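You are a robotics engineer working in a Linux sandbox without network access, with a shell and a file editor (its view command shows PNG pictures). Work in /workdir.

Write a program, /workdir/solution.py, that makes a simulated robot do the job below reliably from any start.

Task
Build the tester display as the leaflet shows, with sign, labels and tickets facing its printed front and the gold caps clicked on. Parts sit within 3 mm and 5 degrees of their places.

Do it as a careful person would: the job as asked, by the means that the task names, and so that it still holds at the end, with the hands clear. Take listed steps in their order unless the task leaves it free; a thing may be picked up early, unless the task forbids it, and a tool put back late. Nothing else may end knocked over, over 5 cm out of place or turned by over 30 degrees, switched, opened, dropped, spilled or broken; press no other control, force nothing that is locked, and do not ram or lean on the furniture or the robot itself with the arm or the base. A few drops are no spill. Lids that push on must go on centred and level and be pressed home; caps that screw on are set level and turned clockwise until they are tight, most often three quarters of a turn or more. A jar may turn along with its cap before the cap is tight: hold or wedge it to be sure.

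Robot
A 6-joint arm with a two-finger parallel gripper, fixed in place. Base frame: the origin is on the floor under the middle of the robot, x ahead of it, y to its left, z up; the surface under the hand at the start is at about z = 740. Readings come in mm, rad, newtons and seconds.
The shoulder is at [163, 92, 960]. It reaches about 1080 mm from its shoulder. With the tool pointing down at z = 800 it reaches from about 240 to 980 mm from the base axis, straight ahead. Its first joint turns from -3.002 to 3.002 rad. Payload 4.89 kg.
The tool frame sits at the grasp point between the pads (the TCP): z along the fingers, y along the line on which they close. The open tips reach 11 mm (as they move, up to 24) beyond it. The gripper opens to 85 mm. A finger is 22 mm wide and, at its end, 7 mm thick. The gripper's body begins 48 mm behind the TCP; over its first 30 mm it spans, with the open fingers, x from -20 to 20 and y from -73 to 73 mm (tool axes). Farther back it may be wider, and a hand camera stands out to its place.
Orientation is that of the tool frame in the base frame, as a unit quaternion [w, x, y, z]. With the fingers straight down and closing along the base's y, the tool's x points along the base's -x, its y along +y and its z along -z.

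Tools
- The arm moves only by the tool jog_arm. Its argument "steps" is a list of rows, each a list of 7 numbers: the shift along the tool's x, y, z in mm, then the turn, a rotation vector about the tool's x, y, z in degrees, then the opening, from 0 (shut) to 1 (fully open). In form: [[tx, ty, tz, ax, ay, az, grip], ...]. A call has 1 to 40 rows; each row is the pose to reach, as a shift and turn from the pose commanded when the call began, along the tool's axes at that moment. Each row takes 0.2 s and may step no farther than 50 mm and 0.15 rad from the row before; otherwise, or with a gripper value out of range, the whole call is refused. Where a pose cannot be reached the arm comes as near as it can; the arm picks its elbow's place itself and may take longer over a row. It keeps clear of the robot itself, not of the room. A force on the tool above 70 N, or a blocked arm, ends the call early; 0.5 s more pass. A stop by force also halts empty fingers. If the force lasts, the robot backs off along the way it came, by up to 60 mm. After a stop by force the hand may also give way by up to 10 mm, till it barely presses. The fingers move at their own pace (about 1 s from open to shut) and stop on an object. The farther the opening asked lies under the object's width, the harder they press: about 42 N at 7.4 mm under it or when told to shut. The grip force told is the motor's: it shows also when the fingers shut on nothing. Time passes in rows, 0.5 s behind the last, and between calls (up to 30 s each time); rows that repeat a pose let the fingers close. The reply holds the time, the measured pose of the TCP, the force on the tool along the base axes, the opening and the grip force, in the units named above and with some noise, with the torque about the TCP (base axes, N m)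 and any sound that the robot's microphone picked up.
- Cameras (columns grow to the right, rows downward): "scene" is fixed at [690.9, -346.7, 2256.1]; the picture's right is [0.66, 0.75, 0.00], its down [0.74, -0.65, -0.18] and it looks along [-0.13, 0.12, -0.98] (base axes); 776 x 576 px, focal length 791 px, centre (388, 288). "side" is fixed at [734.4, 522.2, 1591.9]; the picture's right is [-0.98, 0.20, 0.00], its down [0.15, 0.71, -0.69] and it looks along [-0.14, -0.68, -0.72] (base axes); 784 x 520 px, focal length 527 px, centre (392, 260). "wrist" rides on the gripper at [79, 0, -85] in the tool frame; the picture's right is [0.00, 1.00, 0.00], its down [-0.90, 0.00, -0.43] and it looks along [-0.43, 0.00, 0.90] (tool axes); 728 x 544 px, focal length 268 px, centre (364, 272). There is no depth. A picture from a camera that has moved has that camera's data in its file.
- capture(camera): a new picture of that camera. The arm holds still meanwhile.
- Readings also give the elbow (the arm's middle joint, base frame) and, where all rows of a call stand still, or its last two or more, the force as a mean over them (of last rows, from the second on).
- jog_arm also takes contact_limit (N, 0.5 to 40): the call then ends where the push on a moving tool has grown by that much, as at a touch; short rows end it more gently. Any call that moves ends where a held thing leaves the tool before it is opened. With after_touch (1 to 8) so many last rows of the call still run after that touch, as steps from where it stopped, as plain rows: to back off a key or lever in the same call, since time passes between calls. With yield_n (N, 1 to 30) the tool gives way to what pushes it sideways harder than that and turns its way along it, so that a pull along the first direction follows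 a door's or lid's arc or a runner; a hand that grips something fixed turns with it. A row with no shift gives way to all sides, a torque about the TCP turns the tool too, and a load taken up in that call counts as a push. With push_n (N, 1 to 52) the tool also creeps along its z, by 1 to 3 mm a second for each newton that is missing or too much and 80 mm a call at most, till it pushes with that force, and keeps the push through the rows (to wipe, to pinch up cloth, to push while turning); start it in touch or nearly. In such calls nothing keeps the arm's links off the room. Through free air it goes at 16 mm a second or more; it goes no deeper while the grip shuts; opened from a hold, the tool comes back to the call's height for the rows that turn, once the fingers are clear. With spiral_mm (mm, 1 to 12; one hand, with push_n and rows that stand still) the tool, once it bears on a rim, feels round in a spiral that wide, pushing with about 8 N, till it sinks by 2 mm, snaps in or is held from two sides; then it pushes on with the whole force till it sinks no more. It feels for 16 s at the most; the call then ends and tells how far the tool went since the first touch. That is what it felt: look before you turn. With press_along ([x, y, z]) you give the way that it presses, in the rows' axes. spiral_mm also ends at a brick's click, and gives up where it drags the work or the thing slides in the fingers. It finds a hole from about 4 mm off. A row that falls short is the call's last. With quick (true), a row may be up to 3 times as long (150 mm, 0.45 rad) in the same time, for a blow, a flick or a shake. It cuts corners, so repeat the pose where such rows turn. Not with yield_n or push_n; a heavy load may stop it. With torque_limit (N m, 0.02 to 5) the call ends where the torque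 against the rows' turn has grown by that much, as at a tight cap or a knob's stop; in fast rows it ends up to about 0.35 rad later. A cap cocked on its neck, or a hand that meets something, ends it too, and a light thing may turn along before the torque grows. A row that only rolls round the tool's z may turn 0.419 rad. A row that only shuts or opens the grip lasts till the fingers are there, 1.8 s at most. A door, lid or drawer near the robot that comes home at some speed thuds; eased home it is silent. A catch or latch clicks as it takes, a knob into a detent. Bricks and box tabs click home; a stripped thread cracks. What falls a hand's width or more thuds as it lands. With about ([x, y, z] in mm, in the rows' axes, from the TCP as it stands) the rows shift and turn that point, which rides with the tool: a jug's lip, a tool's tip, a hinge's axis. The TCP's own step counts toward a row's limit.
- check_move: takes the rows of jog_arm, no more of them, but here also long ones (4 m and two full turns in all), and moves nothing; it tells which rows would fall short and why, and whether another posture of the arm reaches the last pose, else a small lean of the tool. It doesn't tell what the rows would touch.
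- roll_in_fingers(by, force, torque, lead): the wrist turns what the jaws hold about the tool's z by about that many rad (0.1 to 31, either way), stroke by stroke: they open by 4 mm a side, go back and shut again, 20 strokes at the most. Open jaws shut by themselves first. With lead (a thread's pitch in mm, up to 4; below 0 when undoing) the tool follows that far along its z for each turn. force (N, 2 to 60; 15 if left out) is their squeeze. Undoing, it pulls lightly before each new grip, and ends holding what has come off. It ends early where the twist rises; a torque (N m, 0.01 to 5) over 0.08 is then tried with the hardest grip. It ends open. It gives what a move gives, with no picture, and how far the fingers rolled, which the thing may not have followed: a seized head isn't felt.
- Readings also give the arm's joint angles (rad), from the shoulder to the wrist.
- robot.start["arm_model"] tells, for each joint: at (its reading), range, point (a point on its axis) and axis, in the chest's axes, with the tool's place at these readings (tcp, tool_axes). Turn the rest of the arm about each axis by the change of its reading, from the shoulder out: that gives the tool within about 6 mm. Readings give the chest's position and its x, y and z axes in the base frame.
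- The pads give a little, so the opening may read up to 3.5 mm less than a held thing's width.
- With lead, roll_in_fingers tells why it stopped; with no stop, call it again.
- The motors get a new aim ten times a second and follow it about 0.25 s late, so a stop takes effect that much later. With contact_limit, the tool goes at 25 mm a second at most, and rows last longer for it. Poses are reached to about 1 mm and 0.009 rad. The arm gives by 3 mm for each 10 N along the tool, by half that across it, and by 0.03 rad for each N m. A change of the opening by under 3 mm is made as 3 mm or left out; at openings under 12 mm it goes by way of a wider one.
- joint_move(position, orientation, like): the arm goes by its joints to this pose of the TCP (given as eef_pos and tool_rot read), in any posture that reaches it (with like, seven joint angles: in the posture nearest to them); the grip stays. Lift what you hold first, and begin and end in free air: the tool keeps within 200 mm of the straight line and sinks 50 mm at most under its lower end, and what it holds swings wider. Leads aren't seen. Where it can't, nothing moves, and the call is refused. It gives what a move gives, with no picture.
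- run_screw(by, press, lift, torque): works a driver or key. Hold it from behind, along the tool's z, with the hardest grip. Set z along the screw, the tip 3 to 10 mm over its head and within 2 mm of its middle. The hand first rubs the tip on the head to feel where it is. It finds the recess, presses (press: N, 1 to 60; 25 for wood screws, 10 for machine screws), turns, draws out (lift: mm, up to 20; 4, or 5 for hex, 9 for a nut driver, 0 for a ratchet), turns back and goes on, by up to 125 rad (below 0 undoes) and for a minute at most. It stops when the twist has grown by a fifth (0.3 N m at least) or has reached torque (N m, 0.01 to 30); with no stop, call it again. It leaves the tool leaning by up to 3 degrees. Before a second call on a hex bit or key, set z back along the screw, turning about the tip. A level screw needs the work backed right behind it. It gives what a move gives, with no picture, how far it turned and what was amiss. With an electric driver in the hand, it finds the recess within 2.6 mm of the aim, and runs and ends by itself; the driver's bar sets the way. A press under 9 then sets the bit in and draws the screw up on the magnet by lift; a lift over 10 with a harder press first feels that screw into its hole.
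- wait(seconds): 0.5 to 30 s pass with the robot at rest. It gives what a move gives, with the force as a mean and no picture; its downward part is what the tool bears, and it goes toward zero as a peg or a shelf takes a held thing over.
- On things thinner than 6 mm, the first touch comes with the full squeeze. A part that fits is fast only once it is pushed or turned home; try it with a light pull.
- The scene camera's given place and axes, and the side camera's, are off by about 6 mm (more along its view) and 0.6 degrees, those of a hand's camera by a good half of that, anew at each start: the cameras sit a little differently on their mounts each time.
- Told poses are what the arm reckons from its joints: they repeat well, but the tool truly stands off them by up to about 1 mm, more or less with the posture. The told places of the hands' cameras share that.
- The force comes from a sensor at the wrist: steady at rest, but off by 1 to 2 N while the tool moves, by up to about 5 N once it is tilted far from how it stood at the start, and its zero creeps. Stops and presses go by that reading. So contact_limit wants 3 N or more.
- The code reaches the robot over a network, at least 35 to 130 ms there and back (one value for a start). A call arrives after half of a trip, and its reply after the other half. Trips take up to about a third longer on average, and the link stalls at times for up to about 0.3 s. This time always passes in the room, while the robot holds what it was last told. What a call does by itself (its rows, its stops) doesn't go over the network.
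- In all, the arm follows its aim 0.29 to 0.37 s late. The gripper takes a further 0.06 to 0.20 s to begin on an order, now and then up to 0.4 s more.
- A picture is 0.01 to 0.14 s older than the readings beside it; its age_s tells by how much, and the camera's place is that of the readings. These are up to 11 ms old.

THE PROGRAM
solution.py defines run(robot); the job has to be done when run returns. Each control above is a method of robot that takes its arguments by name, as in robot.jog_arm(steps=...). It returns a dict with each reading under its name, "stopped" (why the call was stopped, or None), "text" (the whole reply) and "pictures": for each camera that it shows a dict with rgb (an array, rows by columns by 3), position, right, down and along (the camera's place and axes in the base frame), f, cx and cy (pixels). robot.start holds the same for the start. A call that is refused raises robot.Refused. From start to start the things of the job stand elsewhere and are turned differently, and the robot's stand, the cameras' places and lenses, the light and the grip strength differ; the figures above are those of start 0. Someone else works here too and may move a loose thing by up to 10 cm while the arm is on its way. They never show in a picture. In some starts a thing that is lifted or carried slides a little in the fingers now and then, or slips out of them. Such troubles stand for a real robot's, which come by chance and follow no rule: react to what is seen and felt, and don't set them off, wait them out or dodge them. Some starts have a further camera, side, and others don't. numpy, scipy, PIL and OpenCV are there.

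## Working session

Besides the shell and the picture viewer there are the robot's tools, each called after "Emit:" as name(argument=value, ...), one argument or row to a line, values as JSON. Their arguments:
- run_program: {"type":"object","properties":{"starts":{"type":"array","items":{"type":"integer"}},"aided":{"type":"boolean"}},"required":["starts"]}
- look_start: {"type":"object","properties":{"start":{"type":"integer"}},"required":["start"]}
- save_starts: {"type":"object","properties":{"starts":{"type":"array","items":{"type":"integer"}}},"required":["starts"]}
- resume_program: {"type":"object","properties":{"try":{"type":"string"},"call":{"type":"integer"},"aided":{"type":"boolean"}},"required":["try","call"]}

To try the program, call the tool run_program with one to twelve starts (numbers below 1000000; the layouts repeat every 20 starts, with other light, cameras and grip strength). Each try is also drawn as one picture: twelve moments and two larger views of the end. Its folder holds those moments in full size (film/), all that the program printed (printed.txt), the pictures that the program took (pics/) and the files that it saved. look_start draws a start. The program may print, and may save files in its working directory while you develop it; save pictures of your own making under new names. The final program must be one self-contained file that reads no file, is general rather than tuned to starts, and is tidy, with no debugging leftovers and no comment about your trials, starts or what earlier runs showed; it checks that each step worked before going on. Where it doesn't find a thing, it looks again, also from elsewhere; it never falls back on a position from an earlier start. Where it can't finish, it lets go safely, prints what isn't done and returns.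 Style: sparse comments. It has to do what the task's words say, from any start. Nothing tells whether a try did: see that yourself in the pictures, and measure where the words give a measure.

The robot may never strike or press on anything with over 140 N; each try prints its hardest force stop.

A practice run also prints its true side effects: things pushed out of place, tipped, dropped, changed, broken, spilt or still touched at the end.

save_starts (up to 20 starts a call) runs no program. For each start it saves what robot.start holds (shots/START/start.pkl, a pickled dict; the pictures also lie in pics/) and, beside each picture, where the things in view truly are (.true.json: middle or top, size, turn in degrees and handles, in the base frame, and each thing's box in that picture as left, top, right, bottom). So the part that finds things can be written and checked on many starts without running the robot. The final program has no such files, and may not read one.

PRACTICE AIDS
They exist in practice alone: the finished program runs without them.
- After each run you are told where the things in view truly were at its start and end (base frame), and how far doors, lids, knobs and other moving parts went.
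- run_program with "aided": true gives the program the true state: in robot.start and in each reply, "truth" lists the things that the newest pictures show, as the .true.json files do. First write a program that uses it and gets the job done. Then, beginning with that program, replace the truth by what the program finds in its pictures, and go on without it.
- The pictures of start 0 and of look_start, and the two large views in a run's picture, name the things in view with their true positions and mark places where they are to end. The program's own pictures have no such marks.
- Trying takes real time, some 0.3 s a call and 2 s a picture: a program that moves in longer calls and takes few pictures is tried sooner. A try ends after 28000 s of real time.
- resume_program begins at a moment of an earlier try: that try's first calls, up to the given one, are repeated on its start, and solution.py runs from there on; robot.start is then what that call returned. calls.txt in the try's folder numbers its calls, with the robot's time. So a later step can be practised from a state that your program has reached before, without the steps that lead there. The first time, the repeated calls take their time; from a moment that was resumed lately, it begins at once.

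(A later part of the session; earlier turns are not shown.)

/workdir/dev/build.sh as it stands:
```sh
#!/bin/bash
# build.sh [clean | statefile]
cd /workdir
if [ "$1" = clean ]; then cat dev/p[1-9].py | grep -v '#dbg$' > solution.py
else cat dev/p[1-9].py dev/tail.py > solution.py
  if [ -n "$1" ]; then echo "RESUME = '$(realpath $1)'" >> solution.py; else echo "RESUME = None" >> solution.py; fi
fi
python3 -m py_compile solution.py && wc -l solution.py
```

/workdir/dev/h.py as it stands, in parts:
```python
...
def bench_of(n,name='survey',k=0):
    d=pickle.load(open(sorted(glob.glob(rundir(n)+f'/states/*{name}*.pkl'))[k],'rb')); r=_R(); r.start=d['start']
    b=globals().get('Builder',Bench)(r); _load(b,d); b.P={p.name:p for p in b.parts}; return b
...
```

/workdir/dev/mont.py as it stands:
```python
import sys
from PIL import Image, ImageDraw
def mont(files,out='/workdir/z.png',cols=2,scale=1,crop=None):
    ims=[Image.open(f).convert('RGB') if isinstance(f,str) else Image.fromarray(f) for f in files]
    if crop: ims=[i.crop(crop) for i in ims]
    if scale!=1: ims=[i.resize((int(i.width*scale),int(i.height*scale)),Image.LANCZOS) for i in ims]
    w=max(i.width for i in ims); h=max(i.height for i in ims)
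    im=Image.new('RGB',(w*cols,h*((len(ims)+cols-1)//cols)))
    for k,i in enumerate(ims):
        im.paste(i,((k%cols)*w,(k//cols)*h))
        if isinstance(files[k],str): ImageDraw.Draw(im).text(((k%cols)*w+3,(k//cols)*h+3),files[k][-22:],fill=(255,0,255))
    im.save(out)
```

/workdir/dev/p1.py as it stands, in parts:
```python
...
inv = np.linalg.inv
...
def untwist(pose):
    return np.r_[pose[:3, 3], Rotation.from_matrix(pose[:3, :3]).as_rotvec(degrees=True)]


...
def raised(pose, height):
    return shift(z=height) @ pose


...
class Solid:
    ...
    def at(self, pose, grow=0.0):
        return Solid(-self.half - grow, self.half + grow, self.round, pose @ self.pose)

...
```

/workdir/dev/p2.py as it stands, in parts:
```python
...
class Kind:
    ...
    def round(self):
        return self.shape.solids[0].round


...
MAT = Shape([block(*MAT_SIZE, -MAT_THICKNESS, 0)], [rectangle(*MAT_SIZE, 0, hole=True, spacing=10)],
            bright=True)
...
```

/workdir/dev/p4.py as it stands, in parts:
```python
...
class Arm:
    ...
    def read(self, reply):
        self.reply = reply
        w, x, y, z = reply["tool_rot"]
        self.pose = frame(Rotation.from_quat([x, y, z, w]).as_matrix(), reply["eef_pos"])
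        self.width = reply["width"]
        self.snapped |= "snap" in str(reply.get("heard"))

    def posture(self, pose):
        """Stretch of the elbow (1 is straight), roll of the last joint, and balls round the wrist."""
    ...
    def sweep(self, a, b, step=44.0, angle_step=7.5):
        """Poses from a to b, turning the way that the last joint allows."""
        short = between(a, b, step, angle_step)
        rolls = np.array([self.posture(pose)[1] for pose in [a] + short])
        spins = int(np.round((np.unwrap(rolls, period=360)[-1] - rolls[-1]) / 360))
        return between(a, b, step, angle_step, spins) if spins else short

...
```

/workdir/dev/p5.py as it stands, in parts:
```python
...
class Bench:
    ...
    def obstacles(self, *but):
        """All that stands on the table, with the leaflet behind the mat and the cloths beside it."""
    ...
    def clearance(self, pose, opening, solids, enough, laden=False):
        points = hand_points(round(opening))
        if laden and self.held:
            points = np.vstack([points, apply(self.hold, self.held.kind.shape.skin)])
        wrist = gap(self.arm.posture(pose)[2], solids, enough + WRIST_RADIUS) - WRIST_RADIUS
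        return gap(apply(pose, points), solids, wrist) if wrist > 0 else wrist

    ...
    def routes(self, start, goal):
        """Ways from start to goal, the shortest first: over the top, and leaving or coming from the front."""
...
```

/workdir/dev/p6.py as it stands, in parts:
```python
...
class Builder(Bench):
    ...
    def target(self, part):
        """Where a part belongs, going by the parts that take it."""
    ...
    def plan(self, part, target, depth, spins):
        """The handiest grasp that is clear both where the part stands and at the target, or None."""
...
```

```bash
cd /workdir; cat dev/p4.py dev/p5.py
```

```text
# ---------------------------------------------------------------- the arm

FULL_OPENING = 85.0


def tip_reach(opening):
    """How far the finger tips stand beyond the TCP."""
    return 24.3 - 0.94 * (57.15 - np.sqrt(57.15 ** 2 - (opening / 2 - 4.9) ** 2))


def finger_solids(opening):
    inner, tip = opening / 2, tip_reach(opening)
    solids = [Solid((-20, -42, -100), (20, 42, -48))]
    for s in (-1, 1):
        solids += [Solid((-11, s * inner, tip - 38), (11, s * (inner + 7), tip)),
                   Solid((-8, s * inner, tip - 42), (8, s * (inner + 13), tip - 6)),
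                   Solid((-14, s * inner, -45), (14, s * (inner + 30), tip - 41)),
                   Solid((-20, s * inner / 2, -60), (20, s * (inner + 8), -36)),
                   Solid((-14, s * 30, -84), (14, s * (62 + opening / 8), tip - 62))]
    return solids


@functools.lru_cache(None)
def hand_points(opening):
    solids = finger_solids(opening) + [Solid((-55, -15, -120), (-32, 15, -83)),
                                       Solid((35, -15, -125), (97, 15, -83))]
    return np.vstack([s.surface(7) for s in solids] + [drum(38, -200, -100).surface(12)])


def between(a, b, step, angle_step, spins=0):
    """Poses from a to b that start and end gently, with so many full turns about the vertical added."""
    turning = Rotation.from_matrix(b[:3, :3] @ a[:3, :3].T).as_rotvec(degrees=True)
    count = max(norm(b[:3, 3] - a[:3, 3]) / step, norm(turning + 360 * spins * UP) / angle_step)
    count = int(np.ceil(1.6 * count + 1e-3))
    shares = (1 - np.cos(np.pi * np.arange(1, count + 1) / count)) / 2
    return [frame((turn(z=360 * spins * t) @ turn(*turning * t) @ a)[:3, :3],
                  a[:3, 3] + t * (b[:3, 3] - a[:3, 3])) for t in shares]


class Arm:
    """Moves the tool, keeps track of the commanded pose, and knows what the arm reaches."""

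    def __init__(self, robot):
        self.robot, self.snapped = robot, False
        self.read(robot.start)
        self.aim, self.opening = self.pose, FULL_OPENING
        model = robot.start["arm_model"]
        point, axis, tcp = np.array(model["point"]), np.array(model["axis"]), np.array(model["tcp"])
        self.shoulder = point[0] + robot.start["chest position"]
        self.upper = norm(np.cross(point[3] - point[1], axis[1]))
        self.fore = norm(np.cross(point[4] - point[3], axis[1]))
        self.length = (tcp - point[5]) @ axis[6]
        self.wrist = abs((tcp - point[4]) @ axis[5])
        self.offset = (tcp - self.length * axis[6] - point[0]) @ axis[1]
        self.roll_limit = np.degrees(model["range"][6][1]) - 10

    def read(self, reply):
        self.reply = reply
        w, x, y, z = reply["tool_rot"]
        self.pose = frame(Rotation.from_quat([x, y, z, w]).as_matrix(), reply["eef_pos"])
        self.width = reply["width"]
        self.snapped |= "snap" in str(reply.get("heard"))

    def posture(self, pose):
        """Stretch of the elbow (1 is straight), roll of the last joint, and balls round the wrist."""
        along = pose[:3, 2]
        centre = pose[:3, 3] - self.length * along
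        out = centre - self.shoulder
        swing = np.arctan2(out[1], out[0]) - np.arcsin(min(1, self.offset / norm(out[:2])))
        side = np.array([-np.sin(swing), np.cos(swing), 0])
        back = unit(np.cross(side, along))
        roll = np.degrees(np.arctan2(np.cross(back, pose[:3, 0]) @ along, back @ pose[:3, 0]))
        joint = centre + self.wrist * back
        span = joint - self.offset * side - self.shoulder
        cosine = (norm(span) ** 2 + self.fore ** 2 - self.upper ** 2) / (2 * norm(span) * self.fore)
        elbow = turn(*side * np.degrees(np.arccos(min(1, cosine))))[:3, :3] @ -unit(span)
        end = joint - self.offset * side
        balls = [centre - 20 * along, centre + 50 * back, joint + 20 * back, (joint + end) / 2, end,
                 end - 20 * side, end + 70 * elbow, end + 140 * elbow]
        return norm(span) / (self.upper + self.fore), roll, np.array(balls)

    def reaches(self, pose, slack=0.0):
        stretch, roll, _ = self.posture(pose)
        return 0.24 - slack < stretch < 0.992 + slack / 3 and abs(roll) < self.roll_limit + 400 * slack

    def sweep(self, a, b, step=44.0, angle_step=7.5):
        """Poses from a to b, turning the way that the last joint allows."""
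        short = between(a, b, step, angle_step)
        rolls = np.array([self.posture(pose)[1] for pose in [a] + short])
        spins = int(np.round((np.unwrap(rolls, period=360)[-1] - rolls[-1]) / 360))
        return between(a, b, step, angle_step, spins) if spins else short

    def jog(self, poses, **options):
        """One call. Returns why it stopped, or None."""
        start = self.aim
        rows = [[*map(float, untwist(inv(start) @ pose)), self.opening / FULL_OPENING] for pose in poses]
        self.read(self.robot.jog_arm(steps=rows, **options))
        stopped = self.reply["stopped"]
        way = unit(poses[-1][:3, 3] - start[:3, 3])
        if stopped and "row's line" in stopped and np.allclose(start[:3, :3], poses[-1][:3, :3]):
            self.aim = shift(*way * (way @ (self.pose[:3, 3] - start[:3, 3]))) @ start
        elif stopped or "push_n" in options or "yield_n" in options:
            self.aim = self.pose
        else:
            self.aim = poses[-1]
        dbg("  jog", len(rows), options, untwist(inv(self.aim) @ self.pose), self.reply["force"], self.width, self.reply["grip_force"], stopped and stopped[:90], self.reply.get("heard", ""), level=2)  #dbg
        return stopped

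    def follow(self, poses):
        """Goes through poses in free air."""
        while poses:
            count = 1
            while count < min(len(poses), 40) and norm(untwist(inv(self.aim) @ poses[count])[3:]) < 170:
                count += 1
            stopped = self.jog(poses[:count])
            if stopped:
                raise Trouble(f"a move stopped ({stopped})")
            poses = poses[count:]
        error = untwist(inv(self.aim) @ self.pose)
        self.aim = self.aim @ twist(error * np.where(np.abs(error) > (1, 1, 1, 0.5, 0.5, 0.5), 1, 0.25))

    def glide(self, pose, step=25.0):
        self.follow(self.sweep(self.aim, pose, step))

    def settle(self, pose, tolerance=0.45):
        """Goes to a pose close by and trims what the joints' friction leaves."""
        self.glide(pose)
        for _ in range(3):
            error = (pose[:3, 3] - self.pose[:3, 3]) * (1, 1, 0)
            if norm(error) < tolerance:
                break
            self.jog([shift(*0.7 * error) @ self.aim])

    def advance(self, way, limit, step=5.0):
        """Shifts by way until the force has grown by limit. Tells whether it did."""
        count = int(np.clip(np.ceil(norm(way) / step), 1, 40))
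        stopped = self.jog([shift(*way * (i + 1) / count) @ self.aim for i in range(count)],
                           contact_limit=limit)
        if stopped and "force" not in stopped:
            raise Trouble(f"a move stopped ({stopped})")
        return bool(stopped)

    def grip(self, opening):
        self.opening = float(np.clip(opening, 0, FULL_OPENING))
        self.jog([self.aim])


# ---------------------------------------------------------------- the bench

TALLEST = 235.0
WRIST_RADIUS = 52.0
SIGHT = np.array([[79.0, 0.0, -85.0], [-0.17, 0.0, 0.985]])


def gap(points, solids, enough):
    """The least distance from the points to the solids, as far as it is under enough."""
    low, high = points.min(0) - enough, points.max(0) + enough
    for solid in solids:
        extent = np.abs(solid.pose[:3, :3]) @ solid.half
        if (solid.pose[:3, 3] + extent > low).all() and (solid.pose[:3, 3] - extent < high).all():
            enough = min(enough, solid.distance(points).min())
    return enough


class Bench:
    """Keeps track of where things are, and takes the hand from place to place between them."""

    def __init__(self, robot):
        self.robot, self.arm = robot, Arm(robot)
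        self.parts = leaflet()
        self.mat = self.base = None
        self.racks = []
        self.held = self.hold = None
        self.error, self.balance, self.mounts = np.eye(4), None, []

    def things(self, *but):
        solids = [s for p in self.parts if p.pose is not None and p is not self.held and p not in but
                  for s in p.solids()]
        return solids + ([] if self.base is None or BASE in but else [BASE.solids[0].at(self.base)])

    def obstacles(self, *but):
        """All that stands on the table, with the leaflet behind the mat and the cloths beside it."""
        half, rear = MAT_SIZE[0] / 2, MAT_SIZE[1] / 2 + 15
        for part in self.parts:
            if part.pose is not None and part is not self.held and part.kind.round:
                rear = max(rear, apply(inv(self.mat), part.pose[:3, 3])[1] + 28)
        room = [Solid((-900, 0, 0), (900, 200, 520), pose=shift(0, rear, -MAT_THICKNESS) @ turn(x=-28))]
        room += [block(300, 500, -MAT_THICKNESS, 25, s * (half + 160)) for s in (-1, 1)]
        if not self.racks:
            room.append(block(MAT_SIZE[0] + 40, MAT_SIZE[1] + 40, 0, TALLEST))
        return [s.at(self.mat) for s in room] + self.racks + self.things(*but)

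    def clearance(self, pose, opening, solids, enough, laden=False):
        points = hand_points(round(opening))
        if laden and self.held:
            points = np.vstack([points, apply(self.hold, self.held.kind.shape.skin)])
        wrist = gap(self.arm.posture(pose)[2], solids, enough + WRIST_RADIUS) - WRIST_RADIUS
        return gap(apply(pose, points), solids, wrist) if wrist > 0 else wrist

    def within_reach(self, pose):
        inward = unit((self.arm.shoulder - pose[:3, 3]) * (1, 1, 0))
        while self.arm.posture(pose)[0] > 0.965:
            pose = shift(*10 * inward) @ pose
        return pose

    def routes(self, start, goal):
        """Ways from start to goal, the shortest first: over the top, and leaving or coming from the front."""
        yield [goal]
        top = max(start[2, 3], goal[2, 3])
        forward = -self.mat[:3, 1]
        options = itertools.product((0, 30, 70, 120, 180, 250, 330), (0, 50, 150), (0, 50, 150))
        for rise, out, back in sorted(options, key=sum):
            ends = shift(*out * forward) @ start, shift(*back * forward) @ goal
            above = [self.within_reach(raised(pose, top + rise - pose[2, 3])) for pose in ends]
            yield [ends[0], *above, ends[1], goal]

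    def travel(self, goal):
        arm, start = self.arm, self.arm.aim
        solids = self.obstacles() + [MAT.solids[0].at(self.mat)]
        opening = arm.width if self.held else max(arm.width, arm.opening)
        ends = [(pose[:3, 3], self.clearance(pose, opening, solids, 18, True)) for pose in (start, goal)]
        rooms = {}

        def free(pose, widening):
            key = pose.round(2).tobytes()
            if key not in rooms:
                rooms[key] = self.clearance(pose, opening, solids, 20, True) if arm.reaches(pose, 0.01) else -99
            return rooms[key] >= min(18, *(room - 1.5 + widening * norm(pose[:3, 3] - end) for end, room in ends))

        for widening in (0.12, 0.04, 0.0):
            for route in self.routes(start, goal):
                if all(free(pose, widening) for pose in route):
                    poses = [pose for a, b in zip([start] + route, route)
                             if not np.allclose(a, b, atol=1e-3) for pose in arm.sweep(a, b)]
                    if all(free(pose, widening) for pose in poses):
                        dbg(" travel", widening, len(poses), untwist(inv(self.mat) @ goal)[:3], [e[1] for e in ends], level=2)  #dbg
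                        return arm.follow(poses)
        raise Trouble("no free way for the hand")

    def vantage(self, point, distance, yaw=0.0, lean=0.0):
        """A tool pose from which the camera sees a point well, or None."""
        solids = self.obstacles()
        pose = frame((self.mat @ pointing_down(yaw, lean))[:3, :3])
        pose = shift(*point - apply(pose, SIGHT[0] + distance * SIGHT[1])) @ pose
        for rise in range(0, 200, 20):
            tried = self.within_reach(raised(pose, rise))
            if self.arm.reaches(tried) and self.clearance(tried, FULL_OPENING, solids, 25, True) >= 22:
                return tried
        return None

    def look(self):
        view = View(self.robot.capture(camera="wrist")["pictures"]["wrist"])
        if self.balance is None:
            white = white_of(view)
            self.balance = white.mean() / white
        view.rgb *= self.balance
        self.mounts.append(untwist(inv(self.arm.pose) @ view.told))
        view.tool = view.told @ inv(twist(np.median(self.mounts, axis=0)))
        view.camera = view.told @ self.error
        view.blockers = [solid.at(view.tool, 0.3) for solid in finger_solids(self.arm.width + 1.2)]
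        dbg_view(view)  #dbg
        return view

    def look_from(self, stations):
        views = []
        for station in stations:
            pose = self.vantage(*station)
            if pose is not None:
                self.travel(pose)
                views.append(self.look())
        return views

    def overview(self):
        side = 1 if apply(inv(self.mat), self.arm.aim[:3, 3])[0] > 0 else -1
        there = [(apply(self.mat, (side * x, -40, 0)), 410) for x in (330, 110, -110, -330)]
        back = [(apply(self.mat, (side * x, -30, 0)), 450, 0, 25) for x in (-270, 0, 270)]
        return self.look_from(there + back)

    def find_mat(self):
        for attempt in range(3):
            picture = (self.robot.capture(camera="scene") if attempt else self.robot.start)["pictures"]["scene"]
            self.mat = find_mat([View(picture)], self.arm.pose[:3, 3])
            if self.mat is not None:
                if self.mat[:3, 1] @ (self.mat[:3, 3] - self.arm.shoulder) < 0:
                    self.mat = self.mat @ turn(z=180)
                return
            inward = unit((self.arm.shoulder - self.arm.aim[:3, 3]) * (1, 1, 0))
            self.arm.glide(shift(*60 * inward + 60 * UP) @ self.arm.aim)
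        raise Trouble("the mat isn't to be seen")

    def calibrate(self, views, span):
        fits = [fit(BASE, self.base, [view], (span, span, 0.7 * span, 0, 0, span / 8), (20, 20, 9, 1, 1, 2),
                    blockers=self.things(BASE)) for view in views]
        good = [(view, pose) for view, (pose, share) in zip(views, fits) if share > 0.5]
        dbg("calibration shares", [share for _, share in fits])  #dbg
        if len(good) < 3:
            raise Trouble("the base isn't seen well enough")
        self.error, self.base, miss = calibrate(*zip(*good), self.base)
        dbg("calibration", untwist(self.error), untwist(self.base), miss)  #dbg
        for view in views:
            view.camera = view.told @ self.error

    def survey(self):
        """Finds the mat, the base and all parts, and the hand camera's true place."""
        self.find_mat()
        views = self.overview()
        self.base = find_plate(BASE, views, self.mat, BASE_THICKNESS, 0.25)
        if self.base is None:
            raise Trouble("the base isn't to be seen")
        middle = self.base[:3, 3]
        views += self.look_from([(middle, 340, 90), (middle, 340, -90)])
        self.base = standing(middle, heading(self.base))
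        self.calibrate(views, 12)
        self.mat[2, 3] = self.base[2, 3] - BASE_THICKNESS
        self.mat, share = fit(MAT, self.mat, views, (40, 40, 0, 0, 0, 4), (50, 50, 0, 0, 0, 5),
                              blockers=self.things())
        dbg("mat", untwist(self.mat), share)  #dbg
        self.locate_all(views)
        middle = self.base[:3, 3]
        views += self.look_from([(middle, 200, -90), (middle, 230, 0, 25), (middle, 190, 0, -10),
                                 (middle, 200, 90), (middle, 220, 170, -15)])
        self.calibrate(views, 3)
        self.mat[2, 3] = self.base[2, 3] - BASE_THICKNESS
        for part in self.parts:
            if part.pose is not None:
                part.pose = self.facing(part, self.refit(part, part.pose, views, 2)[0], views)

    def refit(self, part, pose, views, span):
        """A loose part's pose and the share of it that is borne out."""
        kind = part.kind
        loose = np.array([30, 30, 0.6, 0, 0, 0 if kind.round else 10])
        if kind is SIGN and len(views) > 2:
            loose[3] = 3
        if kind.round and tilt(pose) > 3:
            loose[2:5] = 4, 8, 8
        floor = self.mat[2, 3] + kind.rack[2] + 1 if kind.rack else -np.inf
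        return fit(kind.shape, pose, views, (span, span, 0, 0, 0, min(span, loose[5], 6)), loose,
                   blockers=self.things(part), floor=floor)

    def guesses(self, part, views):
        """Poses in which a part may be standing."""
        kind = part.kind
        if kind is SHELF:
            pose = find_plate(kind.shape, views, self.mat, 0, 0.5, self.things(part))
            return [] if pose is None else [pose]
        others = self.things(part)
        poses = [pose for _, pose in colour_peaks(kind, part.colour, views, self.mat,
                                                  RACK_FLOOR if kind.rack else 0, 0)
                 if gap(apply(pose, [(0, 0, 12)]), others, 9) > 6][:8]
        if kind is SIGN:
            poses += [pose @ shift(y=-2) @ turn(x=-3) for pose in poses]
        if kind is POT:
            for pose in list(poses):
                over = np.abs(apply(inv(self.mat), pose[:3, 3])[:2]) - np.array(MAT_SIZE) / 2
                if over.max() > -5:
                    out = np.sign(apply(inv(self.mat), pose[:3, 3])) * np.r_[over == over.max(), 0]
                    poses.append(pose @ shift(*-5 * out - 4 * UP) @ turn(*14 * np.cross(UP, out)))
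                    poses.append(raised(pose, -MAT_THICKNESS))
        return poses

    def locate(self, part, views):
        part.pose, best = None, 0.42
        found = None
        for guess in self.guesses(part, views):
            pose, share = self.refit(part, guess, views, 9)
            tint = 1.0 if part.kind.core is None else colour_share(part, pose, views)
            dbg("  guess", part.name, untwist(inv(self.mat) @ pose), share, tint, level=2)  #dbg
            if share * min(1.0, 0.4 + tint) > best:
                found, best = pose, share * min(1.0, 0.4 + tint)
            if best > 0.85:
                break
        if found is not None:
            part.pose = self.facing(part, found, views)
        dbg("located", part.name, None if found is None else untwist(inv(self.mat) @ part.pose), best)  #dbg

    def facing(self, part, pose, views):
        """A part's pose, turned as its groove or its print shows."""
        if part.kind is POST:
            dbg("groove", groove_side(pose, views, self.things(part)))  #dbg
            return pose @ turn(z=180 * (groove_side(pose, views, self.things(part)) < -0.2))
        if part.kind is TESTER:
            angle, seen = label_turn(pose, views, self.things(part))
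            dbg("label", angle, seen, level=2)  #dbg
            return pose @ turn(z=angle)
        if part.kind is POT:
            for view in sorted(views, key=lambda v: norm(v.camera[:3, 3] - pose[:3, 3])):
                angle = lettering_turn(part, pose, view)
                if angle is not None:
                    return pose @ turn(z=angle)
        return pose

    def locate_all(self, views):
        loose = [part for part in self.parts if not part.done and part is not self.held]
        for part in loose:
            part.pose = None
        order = (SHELF, POST, SIGN, TESTER, SUPPORT, POT, CAP, TICKET, CUP)
        for part in sorted(loose, key=lambda p: order.index(p.kind)):
            self.locate(part, views)
            if part.kind.rack and part.pose is not None and len(self.racks) < 8:
                width, depth, height = part.kind.rack
                foot = standing((*part.pose[:2, 3], self.mat[2, 3]), heading(part.pose))
                self.racks.append(block(width, depth, 0, height).at(foot))
```

```bash
cd /workdir; cat dev/p6.py; cat dev/tail.py; cat dev/h.py; cat dev/log.sh dev/exp.sh
```

```text
# ---------------------------------------------------------------- building

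SEARCH = [(0.0, 0.0)] + [(r * np.cos(a), r * np.sin(a)) for r, n in ((0.8, 6), (1.6, 10), (2.5, 12))
                     for a in np.arange(n) * 2 * np.pi / n]


@dataclass
class Grasp:
    tool: np.ndarray    # the tool in the part's frame
    width: float
    rise: float         # the way up that takes the finger tips over the part
    spin: float = 0.0


def way_out(pose):
    return pose[:3, 2] if tilt(pose) < 30 else UP


class Builder(Bench):
    """Takes the parts one by one and seats them."""

    def target(self, part):
        """Where a part belongs, going by the parts that take it."""
        if not part.hosts:
            return self.base @ part.place
        seats = np.tile(part.place[:3, 3] + part.depth * UP, (len(part.hosts), 1))
        if len(seats) == 2:
            seats[:, 0] = [host.place[0, 3] for host in part.hosts]
        moved = np.array([apply(inv(self.base) @ host.pose @ inv(host.place), seat)
                          for host, seat in zip(part.hosts, seats)])
        across = moved[-1] - moved[0]
        return (self.base @ shift(*(moved - seats).mean(0)) @ part.place
                @ turn(z=np.degrees(np.arctan2(across[1], across[0]))))

    def awkwardness(self, pose, grasp, margin, rise, solids):
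        """How tight it is for the hand to come and go at a part in this pose; inf if it can't."""
        tool = pose @ grasp.tool
        stations = [shift(*h * way_out(pose)) @ tool for h in np.linspace(0, rise, 2 + int(rise / 22))]
        if not all(map(self.arm.reaches, (stations[0], stations[-1]))):
            return np.inf
        if apply(tool, hand_points(round(grasp.width)))[:, 2].min() < self.mat[2, 3] + 1.2:
            return np.inf
        room = 9.0
        for station in stations:
            room = self.clearance(station, grasp.width + margin, solids, room)
            if room < 1.2:
                return np.inf
        stretch = self.arm.posture(stations[-1])[0]
        return 30 / room - 30 / 9 + 150 * max(0, stretch - 0.95)

    def plan(self, part, target, depth, spins):
        """The handiest grasp that is clear both where the part stands and at the target, or None."""
        kind = part.kind
        solids = self.obstacles(part)
        best, lowest = None, np.inf
        options = sorted((abs(lean) / 8 + (lean < 0) / 2 + index / 2, lean, grip)
                         for lean in kind.leans for index, grip in enumerate(kind.grips))
        for cost, lean, (x, height, inset) in options:
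            if cost >= lowest:
                break
            rise = kind.shape.height - height + inset + 14

            def grasp_at(yaw):
                width = kind.widths.get(yaw) or kind.widths[180]
                return Grasp(shift(x, 0, height) @ pointing_down(yaw, lean)
                             @ shift(z=inset - tip_reach(width)), width, rise)

            @functools.lru_cache(None)
            def leaving(yaw, spin):
                return self.awkwardness(target @ turn(z=spin), grasp_at(yaw), kind.margins[1],
                                        max(rise, depth + 18), solids)

            for yaw in sorted(kind.widths, key=abs):
                ends = [(leaving(wrap(yaw + spin), 0) + abs(wrap(yaw + spin)) / 90 if kind.round
                         else leaving(yaw, spin), spin) for spin in spins]
                total, spin = min(ends)
                total += cost + abs(wrap(heading(part.pose) - heading(target) - spin)) / 200
                if total < lowest:
                    total += self.awkwardness(part.pose, grasp_at(yaw), kind.margins[0], rise, solids)
                    if total < lowest:
                        best, lowest = grasp_at(yaw), total
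                        best.spin = spin
                        note = (yaw, lean, x, spin)  #dbg
        dbg("plan", part.name, best and note, lowest)  #dbg
        return best

    def approach(self, part, target, depth, spins):
        """Brings the hand over a part and makes sure of where that stands."""
        arm = self.arm
        for _ in range(4):
            grasp = self.plan(part, target, depth, spins)
            if grasp is None:
                return None
            if abs(arm.opening - grasp.width - part.kind.margins[0]) > 3:
                arm.grip(grasp.width + part.kind.margins[0])
            over = shift(*grasp.rise * way_out(part.pose)) @ part.pose @ grasp.tool
            views = []
            if part.kind in (SIGN, TICKET):
                self.travel(self.within_reach(shift(*15 * UP - 60 * part.pose[:3, 1]) @ over))
                views.append(self.look())
            self.travel(over)
            views.append(self.look())
            before = part.pose
            pose, share = self.refit(part, before, views, 5)
            dbg("hover", untwist(inv(before) @ pose), share, [self.refit(part, pose, [v], 0)[1] for v in views])  #dbg
            if share < 0.5:
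                raise Trouble(f"the {part.name} isn't where it was")
            part.pose = self.facing(part, pose, views)
            change = untwist(inv(before) @ part.pose)
            if part.kind in (POT, TESTER): dbg("facing", change[5])  #dbg
            if norm(change[:3]) < 4 and norm(change[3:]) < 7:
                return grasp
        raise Trouble(f"the {part.name} doesn't stand still")

    def take(self, part, grasp):
        arm, out = self.arm, way_out(part.pose)
        tool = part.pose @ grasp.tool
        arm.settle(shift(*(grasp.rise - 8) * out) @ tool)
        if arm.advance(-(grasp.rise - 8) * out, 6):
            arm.glide(shift(*grasp.rise * out) @ tool)
            raise Trouble(f"the fingers met something at the {part.name}")
        arm.settle(tool)
        error = untwist(inv(arm.pose) @ tool) * (1, 0, 1, 0, 1, 0)
        arm.grip(grasp.width - part.kind.squeeze)
        dbg("gripped", arm.width, arm.reply["force"], untwist(inv(tool) @ arm.pose))  #dbg
        if not -4.5 < arm.width - grasp.width < 2.5:
            arm.grip(grasp.width + part.kind.margins[0])
            arm.glide(shift(*grasp.rise * out) @ tool)
            raise Trouble(f"the fingers missed the {part.name}")
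        self.held, self.hold = part, twist(error) @ inv(grasp.tool)
        try:
            arm.glide(shift(*36 * out) @ tool, 10)
        except Trouble:
            dbg("LOST at lift", arm.reply["stopped"], arm.width); self.look()  #dbg
            arm.advance(tool[:3, 3] - arm.aim[:3, 3], 3)
            dbg("  lowered to", untwist(inv(tool) @ arm.pose))  #dbg
            self.held = None
            arm.grip(grasp.width + part.kind.margins[0])
            arm.glide(shift(*grasp.rise * out) @ tool)
            raise

    def feel_hold(self, view):
        """Updates how the part sits in the fingers. Tells by how much it has slid."""
        part, before = self.held, view.tool @ self.hold
        pads = view.tool @ shift(z=tip_reach(self.arm.width) - 10)
        pose, share = fit(part.kind.shape, before, [view], np.zeros(6), (0.6, 0.4, 0.6, 0.4, 0.4, 0.4), pads)
        slid, better = fit(part.kind.shape, before, [view], (6, 0, 14, 0, 8, 0), (9, 0.4, 9, 0.4, 9, 0.4), pads)
        dbg("in hand", untwist(inv(pads) @ pose @ inv(before) @ pads), share, "wide", untwist(inv(pads) @ slid @ inv(before) @ pads), better, self.arm.width)  #dbg
        if share < 0.58 and better > share + 0.18:
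            pose, share = slid, better
            dbg("SLID")  #dbg
        if share < 0.4:
            raise Trouble(f"the {part.name} isn't in the fingers as it should be")
        if part.kind.round:
            turned = self.facing(part, pose, [view])
            if part.kind in (POT, TESTER): dbg("in hand facing", untwist(inv(pose) @ turned)[5])  #dbg
            pose = turned if abs(untwist(inv(pose) @ turned)[5]) < 20 else pose
        self.hold, part.pose = inv(view.tool) @ pose, pose
        change = untwist(inv(before) @ pose)
        return max(norm(change[:3]), norm(change[3:5]))

    def follow_base(self, view):
        hiding = self.held.solids() if self.held else []
        base, share = fit(BASE, self.base, [view], (3, 3, 0, 0, 0, 0.5), (5, 5, 1, 0, 0, 1),
                          blockers=self.things(BASE) + hiding)
        dbg("base", untwist(inv(self.base) @ base), share)  #dbg
        if share < 0.5:
            raise Trouble("the base isn't where it was")
        for part in self.parts:
            if part.done:
                part.pose = base @ inv(self.base) @ part.pose
        self.base = base

    def seen_in_place(self, part, views, span=0.0):
        tipping = {POST: 2.6, SUPPORT: 2.0}.get(part.kind, 0)
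        loose = (0.3 + span, 0.3 + span, 0.5 + span, 0.5 + tipping, 0.5 + tipping, 0 if part.kind.round else 1)
        hiding = self.held.solids() if self.held else []
        floor = apply(self.base @ part.place, part.depth * UP)[2] if part.kind not in (SIGN, CAP, SHELF) else 0
        return fit(part.kind.shape, part.pose, views, (span, span, span, tipping, tipping, 0), loose,
                   blockers=self.things(part) + hiding, floor=floor + 0.5)

    def line_up(self, part, spin, doubt):
        """Holds the part over its place and looks at both. Returns the place."""
        aside = shift(y=-60, z=12) if part.kind is SIGN else shift()
        for _ in range(3):
            self.travel(raised(self.target(part) @ aside @ spin @ inv(self.hold), part.depth + 18))
            view = self.look()
            slid = self.feel_hold(view)
            self.follow_base(view)
            for host in part.hosts:
                pose, share = self.seen_in_place(host, [view], 1.0 * (host.kind is SHELF))
                dbg("host", host.name, untwist(inv(self.base @ host.place) @ pose), share)  #dbg
                host.pose = pose if share > 0.5 and (doubt or host.kind is SHELF) else self.base @ host.place
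            if slid < 3:
                return self.target(part) @ spin
        raise Trouble(f"the {part.name} keeps sliding")

    def height_over(self, target):
        return (self.arm.pose @ self.hold)[2, 3] - target[2, 3]

    def seat(self, part, target, depth, offsets):
        """Lowers the part into its place, trying beside it where it meets the rim."""
        arm = self.arm
        for dx, dy in offsets:
            seated = target @ shift(dx, dy) @ inv(self.hold)
            arm.settle(raised(seated, depth + 3))
            touched = arm.advance(-(depth + 10) * UP, 4)
            short = self.height_over(target)
            dbg("descent", (dx, dy), touched, short, arm.reply["force"], arm.reply.get("heard"))  #dbg
            if 1.2 < short < depth - 2.5 and part.kind is not CAP:
                arm.advance(-(short + 6) * UP, 10, 3)
                short = self.height_over(target)
                dbg("push", short, arm.reply["force"])  #dbg
            if short < min(depth - 3.5, 6):
                return True
            arm.glide(raised(arm.aim, depth + 3 - short), 10)
        return False

    def seat_sign(self, sign, target):
        """Dips one tab into its groove, leans that post aside a little, and swings the other tab in."""
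        arm = self.arm

        def tipped(x, z, angle):
            return target @ shift(x, 0, sign.depth + z) @ turn(y=-angle) @ inv(self.hold)

        arm.glide(tipped(0, 30, 0))
        arm.settle(tipped(2.3, 26, 6))
        arm.jog([arm.aim] * 3)
        free = np.array(arm.reply["moment"])
        for pose in (tipped(2.3, 1.7, 6), tipped(-2.5, 1.7, 6), tipped(-1.9, -9, 0), tipped(0, -14, 0)):
            stopped = arm.jog(between(arm.aim, pose, 4, 1), contact_limit=4)
            torque = (arm.reply["moment"] - free) @ target[:3, 1]
            dbg("sign entry", bool(stopped), self.height_over(target), arm.reply["force"], torque)  #dbg
            if stopped or abs(torque) > 0.16:
                break
        else:
            home = raised(self.base @ sign.place @ inv(self.hold), -9)
            touched = arm.advance(home[:3, 3] - arm.aim[:3, 3], 7)
            dbg("sign down", touched, self.height_over(target), arm.reply["force"], (arm.reply["moment"] - free) @ target[:3, 1])  #dbg
            if self.height_over(target) < 8:
                return True
        arm.glide(raised(arm.aim, sign.depth + 30 - self.height_over(target)), 10)
        return False

    def press_cap(self, cap):
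        """Presses a cap home from above with the shut finger tips."""
        arm = self.arm
        arm.grip(0)
        tool = frame(arm.aim[:3, :3])
        edge = np.sign(tool[2, 0].round(1)) * -9
        on_top = shift(*apply(cap.pose, CAP.shape.height * UP) - apply(tool, (edge, 0, tip_reach(0)))) @ tool
        for force in (32, 50):
            arm.settle(raised(on_top, 6))
            arm.advance(-12 * UP, 4, 3)
            arm.jog([arm.aim] * 10, push_n=force, press_along=list(-arm.aim[2, :3]))
            dbg("top press", arm.reply.get("heard"), arm.reply["force"], untwist(inv(on_top) @ arm.pose))  #dbg
            arm.glide(raised(on_top, 12), 10)
            if arm.snapped:
                return
        raise Trouble(f"the {cap.name} doesn't click")

    def let_go(self, grasp, pose):
        arm, part = self.arm, self.held
        part.pose, self.held = pose, None
        arm.grip(grasp.width + part.kind.margins[1])
        arm.glide(raised(arm.aim, grasp.rise), 10)

    def free_spots(self, part):
        """Places on the mat with room to set a part down, the roomiest first."""
        x, y = grid_of(np.array(MAT_SIZE) / 2 - 45, 20)
        points = apply(self.mat, np.c_[x.ravel(), y.ravel(), np.full(x.size, 10)])
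        room = np.min([solid.distance(points) for solid in self.obstacles(part)], axis=0)
        worth = np.minimum(room, 75) - 0.03 * norm(points - part.pose[:3, 3], axis=1) - 0.05 * y.ravel()
        return [standing(points[i] - 10 * UP, heading(self.base)) for i in np.argsort(-worth)[:30:6]]

    def set_down(self, grasp, pose):
        part = self.held
        self.travel(raised(pose @ inv(self.hold), 20))
        self.feel_hold(self.look())
        self.arm.glide(raised(pose @ inv(self.hold), 8))
        self.arm.advance(-12 * UP, 3)
        self.let_go(grasp, pose)

    def turn_round(self, part):
        """Stands a part on a free spot, facing the front as nearly as the hand allows."""
        for spin, spot in itertools.product((0, 40, -40, 90, -90), self.free_spots(part)):
            grasp = self.approach(part, spot @ turn(z=spin), 0, (0,))
            if grasp:
                self.take(part, grasp)
                return self.set_down(grasp, spot @ turn(z=spin))
        raise Trouble(f"the hand can't get at the {part.name}")

    def install(self, part):
        for _ in range(3):
            grasp = self.approach(part, self.target(part), part.depth, part.kind.spins)
            if grasp or not part.kind.round:
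                break
            self.turn_round(part)
        if grasp is None:
            raise Trouble(f"the hand can't get at the {part.name}")
        self.take(part, grasp)
        spin, self.arm.snapped = turn(z=grasp.spin), False
        for offsets in (SEARCH[:7], SEARCH[:17], SEARCH):
            target = self.line_up(part, spin, len(offsets) > 7)
            dbg_state(self, "inspected " + part.name)  #dbg
            if self.seat_sign(part, target) if part.kind is SIGN else self.seat(part, target, part.depth, offsets):
                break
        else:
            raise Trouble(f"the {part.name} doesn't go in")
        if part.kind is CAP and not self.arm.snapped:
            self.arm.advance(-14 * UP, 24, 2)
            dbg("click", self.arm.reply.get("heard"), self.arm.reply["force"])  #dbg
        self.let_go(grasp, target @ inv(spin))
        if part.kind is CAP and not self.arm.snapped:
            self.press_cap(part)
        part.done = True
        view = self.look()
        pose, share = self.seen_in_place(part, [view], 1.5)
        dbg("SEEN", part.name, untwist(inv(self.base @ part.place) @ self.facing(part, pose, [view])), share)  #dbg
        if share > 0.5:
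            part.pose = pose


def run(robot):
    builder = Builder(robot)
    if "resume" in _S: _load(builder, _S["resume"])  #dbg
    else:  #dbg
     builder.survey()
    for part in builder.parts:
        for attempt in range(3):
            if part.done or part.pose is None or not all(h.done for h in part.hosts):
                break
            builder.arm.jog([builder.arm.aim])  #dbg
            dbg_state(builder, "before " + part.name)  #dbg
            try:
                builder.install(part)
            except Trouble as trouble:
                dbg("TROUBLE", trouble, builder.arm.width)  #dbg
                print(part.name, str(trouble)[:70])
                builder.look()
                robot.capture(camera="scene")
                if builder.held:
                    if "left the tool" not in str(trouble) and builder.arm.reply["grip_force"] > 3:
                        return
                    builder.held = None
                builder.arm.grip(85)
                builder.locate_all(builder.overview())


# ---- debugging trailer
import os as _os, pickle as _pickle, time as _time, traceback as _tb
np.set_printoptions(precision=2, suppress=True, linewidth=220)
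_S = {"calls": 0, "time": 0.0, "views": [], "file": None}


def _fmt(a):
    if isinstance(a, (float, np.floating)):
        return f"{a:.2f}"
    if isinstance(a, (list, tuple)):
        return "[" + " ".join(_fmt(x) for x in a) + "]"
    return str(a)


def dbg(*a, level=1):
    if _S["file"] is None:
        _S["file"] = open("dbg.txt", "a")
    _S["file"].write(f"{level} #{_S['calls']} t={_S['time']:.0f} c={_time.process_time():.0f} " + " ".join(_fmt(x) for x in a) + "\n")
    _S["file"].flush()


def dbg_view(view):
    _os.makedirs("views", exist_ok=True)
    d = dict(view.__dict__)
    d["rgb"] = np.clip(view.rgb, 0, 255).astype(np.uint8)
    d["blockers"] = [(s.half, s.round, s.pose) for s in view.blockers]
    _pickle.dump(d, open(f"views/{_S['calls']:04d}.pkl", "wb"))


def _dump(b):
    return dict(mat=b.mat, base=b.base, racks=[(s.half, s.round, s.pose) for s in b.racks], error=b.error,
                balance=b.balance, mounts=b.mounts, held=b.held and b.held.name, hold=b.hold,
                parts={p.name: (p.pose, p.done) for p in b.parts}, aim=b.arm.aim, opening=b.arm.opening,
                start={k: v for k, v in _S["start"].items() if k != "pictures"}, calls=_S["calls"])


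def _load(b, d):
    b.mat, b.base, b.error, b.balance, b.mounts, b.hold = (d[k] for k in ("mat", "base", "error", "balance", "mounts", "hold"))
    b.racks = [Solid(-h, h, r, p) for h, r, p in d["racks"]]
    for p in b.parts:
        p.pose, p.done = d["parts"][p.name]
        if p.name == d["held"]:
            b.held = p
    b.arm.aim, b.arm.opening = d["aim"], d["opening"]


def dbg_state(b, name):
    _os.makedirs("states", exist_ok=True)
    _pickle.dump(_dump(b), open(f"states/{_S['calls']:04d}_{name.replace(' ', '_')}.pkl", "wb"))


class _Spy:
    def __init__(self, robot):
        self._r, self.start, self.Refused = robot, robot.start, robot.Refused

    def __getattr__(self, name):
        def call(**k):
            _S["calls"] += 1
            r = getattr(self._r, name)(**k)
            if "time" in r:
                _S["time"] = r["time"]
            if r.get("truth"):
                _S["truth"] = r["truth"]
                if name == "capture":
                    _os.makedirs("truth", exist_ok=True)
                    _pickle.dump(r["truth"], open(f"truth/{_S['calls']:04d}.pkl", "wb"))
            if name != "capture":
                open("texts.txt", "a").write(f"#{_S['calls']} {r['text']}\n")
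            return r
        return call


_run = run


def run(robot):
    spy = _Spy(robot)
    _S["start"] = dict(robot.start)
    if RESUME:
        d = _pickle.load(open(RESUME, "rb"))
        _S["calls"], _S["resume"] = d["calls"], d
        _S["start"] = spy.start = {**d["start"], **robot.start}
    try:
        _run(spy)
    except Exception:
        dbg(_tb.format_exc())
        print(_tb.format_exc()[-600:])
"""offline harness: exec(open('dev/h.py').read())"""
import sys,glob,pickle,os,json,time
sys.path.insert(0,'/workdir/dev')
from mont import mont
exec(''.join(open(f).read() for f in sorted(glob.glob('/workdir/dev/p[1-9].py')))+open('/workdir/dev/tail.py').read())
LEVEL=1
def dbg(*a,level=1):
    if level<=LEVEL: print(' '.join(_fmt(x) for x in a))
def dbg_view(v): pass
def dbg_state(*a): pass
def rundir(n):
    n,_,s=str(n).partition('/'); return glob.glob(f'/workdir/runs/{int(n):03d}_'+(f'start{s}' if s else '*'))[0]
def load_view(f):
    d=pickle.load(open(f,'rb')); v=View.__new__(View); v.__dict__.update(d); v.rgb=np.float32(v.rgb)
    v.blockers=[Solid(-h,h,r,p) for h,r,p in d['blockers']]; v.n=int(os.path.basename(f)[:4]); return v
def views_of(n,lo=0,hi=9999): return [load_view(f) for f in sorted(glob.glob(rundir(n)+'/views/*.pkl')) if lo<=int(os.path.basename(f)[:4])<=hi]
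def view_at(n,k): return load_view(rundir(n)+f'/views/{k:04d}.pkl')
class _R: pass
def bench_of(n,name='survey',k=0):
    d=pickle.load(open(sorted(glob.glob(rundir(n)+f'/states/*{name}*.pkl'))[k],'rb')); r=_R(); r.start=d['start']
    b=globals().get('Builder',Bench)(r); _load(b,d); b.P={p.name:p for p in b.parts}; return b
def u8(v): return np.clip(v.rgb,0,255).astype(np.uint8)
def overlay(v,shape,pose,size=70,s=3,**h):
    t=Trace(v,shape,pose,1,**h); H,W=v.rgb.shape[:2]
    if size:
        c=np.median(t.pixels,0).astype(int) if len(t.pixels) else np.array([364,272]); c=np.clip(c,size,[W-size,H-size]); o=c-size
        a=u8(v)[o[1]:o[1]+2*size,o[0]:o[0]+2*size]
    else: a=u8(v); o=np.zeros(2)
    a=cv2.resize(a,None,fx=s,fy=s,interpolation=cv2.INTER_CUBIC)
    for p in ((t.pixels-o+.5)*s-.5).round().astype(int): cv2.circle(a,tuple(map(int,p)),0 if size else 1,(255,0,0),-1)
    return a
def truth0(s):
    out={}
    for f in glob.glob(f'/workdir/shots/{s%20}/pics/*.true.json'):
        for t in json.load(open(f))['things']: out[(t['name'],tuple(t['centre']))]=t
    return list(out.values())

TN={POST:'grooved post',SIGN:'header sign',SUPPORT:'shelf support',SHELF:'display shelf'}
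def tname(p): return TN.get(p.kind) or {TESTER:p.colour+' tester',POT:p.colour+' cream pot',TICKET:p.colour+' name ticket'}.get(p.kind)
def compare(b,T):
    out=[]
    for p in b.parts:
        if p.pose is None: out.append(p.name+' MISSING'); continue
        c=[t for t in T if t['name']==tname(p)]
        if not c: continue
        m=apply(p.pose,(0,0,c[0]['size'][2]/2)); t=min(c,key=lambda t:norm(m-t['centre']))
        e=m-t['centre']; y=wrap(heading(p.pose)-t['yaw'],180 if len(p.kind.spins)==2 else 360)
        out.append(f"{p.name} {norm(e[:2]):.1f}/{e[2]:.1f}/{y:.0f}"+('!!' if norm(e)>2 or abs(y)>3 else ''))
    return '; '.join(out)
#!/bin/bash
# log.sh rundir-glob [from-pattern] : compact level-1 log
for d in /workdir/runs/$1*; do echo "== $(basename $d)"; grep -v '^2 ' $d/dbg.txt | sed -n "/${2:-plan}/,\$p" | sed 's/^1 \(#[0-9]*\) t=[0-9]* c=[0-9]*/\1/; s/  */ /g; s/\[ /[/g; s/ \]/]/g; s/-0\. /0 /g; s/ 0\. / 0 /g' | cut -c1-${W:-170}; done
#!/bin/bash
# exp.sh statefile <<< body  : builds a throw-away experiment that starts from a saved state
cd /workdir; dev/build.sh $1 >/dev/null
{ echo "def _run(robot):"; echo "    b = Builder(robot); _load(b, _S['resume']); P = {p.name: p for p in b.parts}; arm = b.arm"; sed 's/^/    /'; } >> solution.py
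python3 -m py_compile solution.py
```

```bash
cd /workdir; ls runs; dev/log.sh 017_start14 "plan" | head -30; dev/log.sh 017_start16 "plan" | head -30; dev/log.sh 017_start17 "plan" | head -30; ls runs/017_start14 runs/017_start14/states
```

```text
002_start9
003_start0
004_start0
005_start0
006_start0
007_start0
008_start0
009_start0
009_start4
009_start6
010_start0
011_start0
012_start0
013_start6
014_start1
014_start12
014_start3
014_start6
015_start0
015_start1
015_start2
015_start3
015_start4
015_start5
015_start7
015_start8
016_start7
017_start10
017_start11
017_start13
017_start14
017_start15
017_start16
017_start17
017_start18
017_start21
017_start22
017_start28
017_start9
== 017_start14
#30 plan left post [90 20 0 0] 2.50
#33 hover [-0.15 -0.36 -0.12 0 0. -0.47] 0.98 [0.98]
#33 groove 1.83
#40 gripped 17.90 [0.20 1.40 -0.20] [0.58 -0.26 -0.21 0.02 0.07 0.08]
#41 TROUBLE no free way for the hand 17.90
== 017_start16
#30 plan left post [0 0 0 0] 0.98
#34 hover [-0.15 0.15 -0.09 0 0 -0.35] 0.97 [0.97]
#34 groove 0.00
#38 gripped 19.90 [-0.60 -0.30 1.00] [0.19 -0.17 -0.54 0.15 0.06 -0.18]
#39 TROUBLE no free way for the hand 19.90
== 017_start17
#30 plan left post [0 0 0 0] 0.00
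#34 hover [-0.14 -0.07 -0.13 0 0 -0.19] 0.94 [0.94]
#34 groove 0.00
#38 gripped 19.90 [-0.40 0.30 1.00] [0.16 -0.15 0.11 0.04 0.11 0.28]
#39 TROUBLE no free way for the hand 19.90
runs/017_start14:
calls.txt
dbg.txt
film
film.png
pics
printed.txt
solution.py
states
texts.txt
truth
views

runs/017_start14/states:
0030_before_left_post.pkl
```

View /workdir/start0/pics/000_side.png

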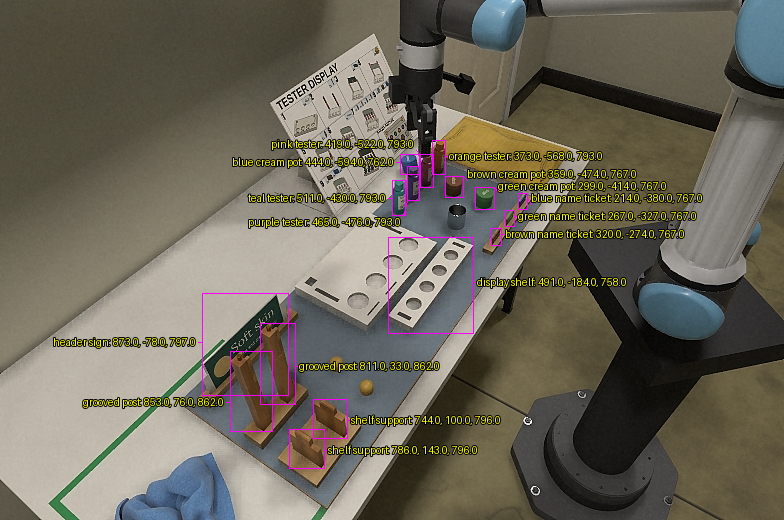

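```bash
cd /workdir; cat > /tmp/a.py <<'E'
exec(open('dev/h.py').read())
for s in (14,16,17):
    b=bench_of(f'17/{s}','before_left_post'); p=b.P['left post']; arm=b.arm
    g=b.plan(p,b.target(p),p.depth,p.kind.spins)
    tool=p.pose@g.tool
    b.held,b.hold=p,inv(g.tool); arm.aim=raised(tool,36); arm.width=g.width
    goal=raised(b.target(p)@inv(b.hold),p.depth+18)
    solids=b.obstacles()+[MAT.solids[0].at(b.mat)]
    print(s,'start',untwist(inv(b.mat)@arm.aim),arm.posture(arm.aim)[:2],b.clearance(arm.aim,20,solids,18,True))
    print('  goal',untwist(inv(b.mat)@goal),arm.posture(goal)[:2],b.clearance(goal,20,solids,18,True))
    for k,route in enumerate(b.routes(arm.aim,goal)):
        if k in (0,1,2,5,30,62):
            poses=[pose for a,c in zip([arm.aim]+route,route) if not np.allclose(a,c,atol=1e-3) for pose in arm.sweep(a,c)]
            print('  ',k,[ (round(arm.posture(q)[0],2), int(b.clearance(q,20,solids,20,True))) for q in poses[::3]])
E
python3 /tmp/a.py
```

```text
plan left post [90 20 0 0] 2.50
14 start [-398.41    4.37  242.98  177.22    0.41  -31.25] (np.float64(0.9416774047245261), np.float64(-54.27914221906754)) 17.62936767067265
  goal [-110.79  136.49  246.61 -177.26    0.02   31.26] (np.float64(0.8946928602210483), np.float64(-77.54548360320571)) 18.0
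   0 [(np.float64(0.94), 17), (np.float64(0.92), 8), (np.float64(0.9), 20), (np.float64(0.89), 17)]
   1 [(np.float64(0.94), 20), (np.float64(0.93), 1), (np.float64(0.9), 20), (np.float64(0.89), 18), (np.float64(0.89), 17)]
   2 [(np.float64(0.95), 20), (np.float64(0.95), 20), (np.float64(0.92), 20), (np.float64(0.91), 19), (np.float64(0.91), 20), (np.float64(0.89), 17)]
   5 [(np.float64(0.95), 20), (np.float64(0.96), 20), (np.float64(0.94), 9), (np.float64(0.92), 20), (np.float64(0.93), 20), (np.float64(0.92), 20)]
   30 [(np.float64(0.94), 20), (np.float64(0.93), 15), (np.float64(0.94), 20), (np.float64(0.96), 20), (np.float64(0.96), 20), (np.float64(0.95), 20), (np.float64(0.96), 20), (np.float64(0.96), 20), (np.float64(0.93), 20), (np.float64(0.9), 20), (np.float64(0.89), 17)]
   62 [(np.float64(0.93), 17), (np.float64(0.85), -3), (np.float64(0.82), 17), (np.float64(0.86), 20), (np.float64(0.92), 20), (np.float64(0.96), 20), (np.float64(0.94), 20), (np.float64(0.92), 20), (np.float64(0.91), 20), (np.float64(0.91), 20), (np.float64(0.87), 20), (np.float64(0.79), 20), (np.float64(0.74), 20), (np.float64(0.77), 17), (np.float64(0.88), 17)]
plan left post [0 0 0 0] 0.98
16 start [-401.12    4.76  243.12 -127.78  126.78    0.  ] (np.float64(0.9485358354251517), np.float64(42.940656246149636)) 18.0
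  goal [-113.58  136.61  247.09 -127.23  127.33   -0.  ] (np.float64(0.8424494760474558), np.float64(20.13855692649557)) 18.0
   0 [(np.float64(0.95), 18), (np.float64(0.91), 14), (np.float64(0.87), 20), (np.float64(0.85), 17)]
   1 [(np.float64(0.95), 20), (np.float64(0.93), 1), (np.float64(0.88), 20), (np.float64(0.85), 18), (np.float64(0.84), 18)]
   2 [(np.float64(0.96), 20), (np.float64(0.95), 20), (np.float64(0.91), 20), (np.float64(0.87), 19), (np.float64(0.86), 20), (np.float64(0.84), 18)]
   5 [(np.float64(0.95), 20), (np.float64(0.96), 19), (np.float64(0.93), 7), (np.float64(0.9), 20), (np.float64(0.88), 20), (np.float64(0.87), 20)]
   30 [(np.float64(0.95), 20), (np.float64(0.94), 10), (np.float64(0.94), 20), (np.float64(0.96), 20), (np.float64(0.96), 20), (np.float64(0.95), 20), (np.float64(0.96), 20), (np.float64(0.95), 20), (np.float64(0.91), 20), (np.float64(0.86), 20), (np.float64(0.84), 18)]
   62 [(np.float64(0.94), 18), (np.float64(0.88), -3), (np.float64(0.86), 17), (np.float64(0.88), 20), (np.float64(0.93), 20), (np.float64(0.96), 20), (np.float64(0.94), 20), (np.float64(0.91), 20), (np.float64(0.89), 20), (np.float64(0.89), 20), (np.float64(0.82), 20), (np.float64(0.74), 20), (np.float64(0.7), 18), (np.float64(0.77), 18), (np.float64(0.84), 18)]
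plan left post [0 0 0 0] 0.00
17 start [-400.76    4.37  243.16 -127.67  126.89    0.  ] (np.float64(0.9410867582119137), np.float64(38.12290945089928)) 18.0
  goal [-113.49  136.55  247.09 -127.28  127.28   -0.  ] (np.float64(0.8666412655669076), np.float64(15.236673255209903)) 18.0
   0 [(np.float64(0.94), 18), (np.float64(0.91), 14), (np.float64(0.88), 20), (np.float64(0.87), 17)]
   1 [(np.float64(0.94), 20), (np.float64(0.92), 1), (np.float64(0.89), 20), (np.float64(0.87), 18), (np.float64(0.87), 17)]
   2 [(np.float64(0.95), 20), (np.float64(0.95), 20), (np.float64(0.91), 20), (np.float64(0.89), 19), (np.float64(0.88), 20), (np.float64(0.87), 17)]
   5 [(np.float64(0.94), 20), (np.float64(0.95), 20), (np.float64(0.93), 5), (np.float64(0.91), 20), (np.float64(0.9), 20), (np.float64(0.89), 20)]
   30 [(np.float64(0.94), 20), (np.float64(0.93), 13), (np.float64(0.94), 20), (np.float64(0.96), 20), (np.float64(0.95), 20), (np.float64(0.95), 20), (np.float64(0.96), 20), (np.float64(0.96), 20), (np.float64(0.92), 20), (np.float64(0.88), 20), (np.float64(0.87), 17)]
   62 [(np.float64(0.93), 18), (np.float64(0.86), -3), (np.float64(0.84), 17), (np.float64(0.87), 20), (np.float64(0.93), 20), (np.float64(0.96), 20), (np.float64(0.95), 20), (np.float64(0.92), 20), (np.float64(0.9), 20), (np.float64(0.9), 20), (np.float64(0.83), 20), (np.float64(0.75), 20), (np.float64(0.72), 17), (np.float64(0.79), 17), (np.float64(0.87), 17)]
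```

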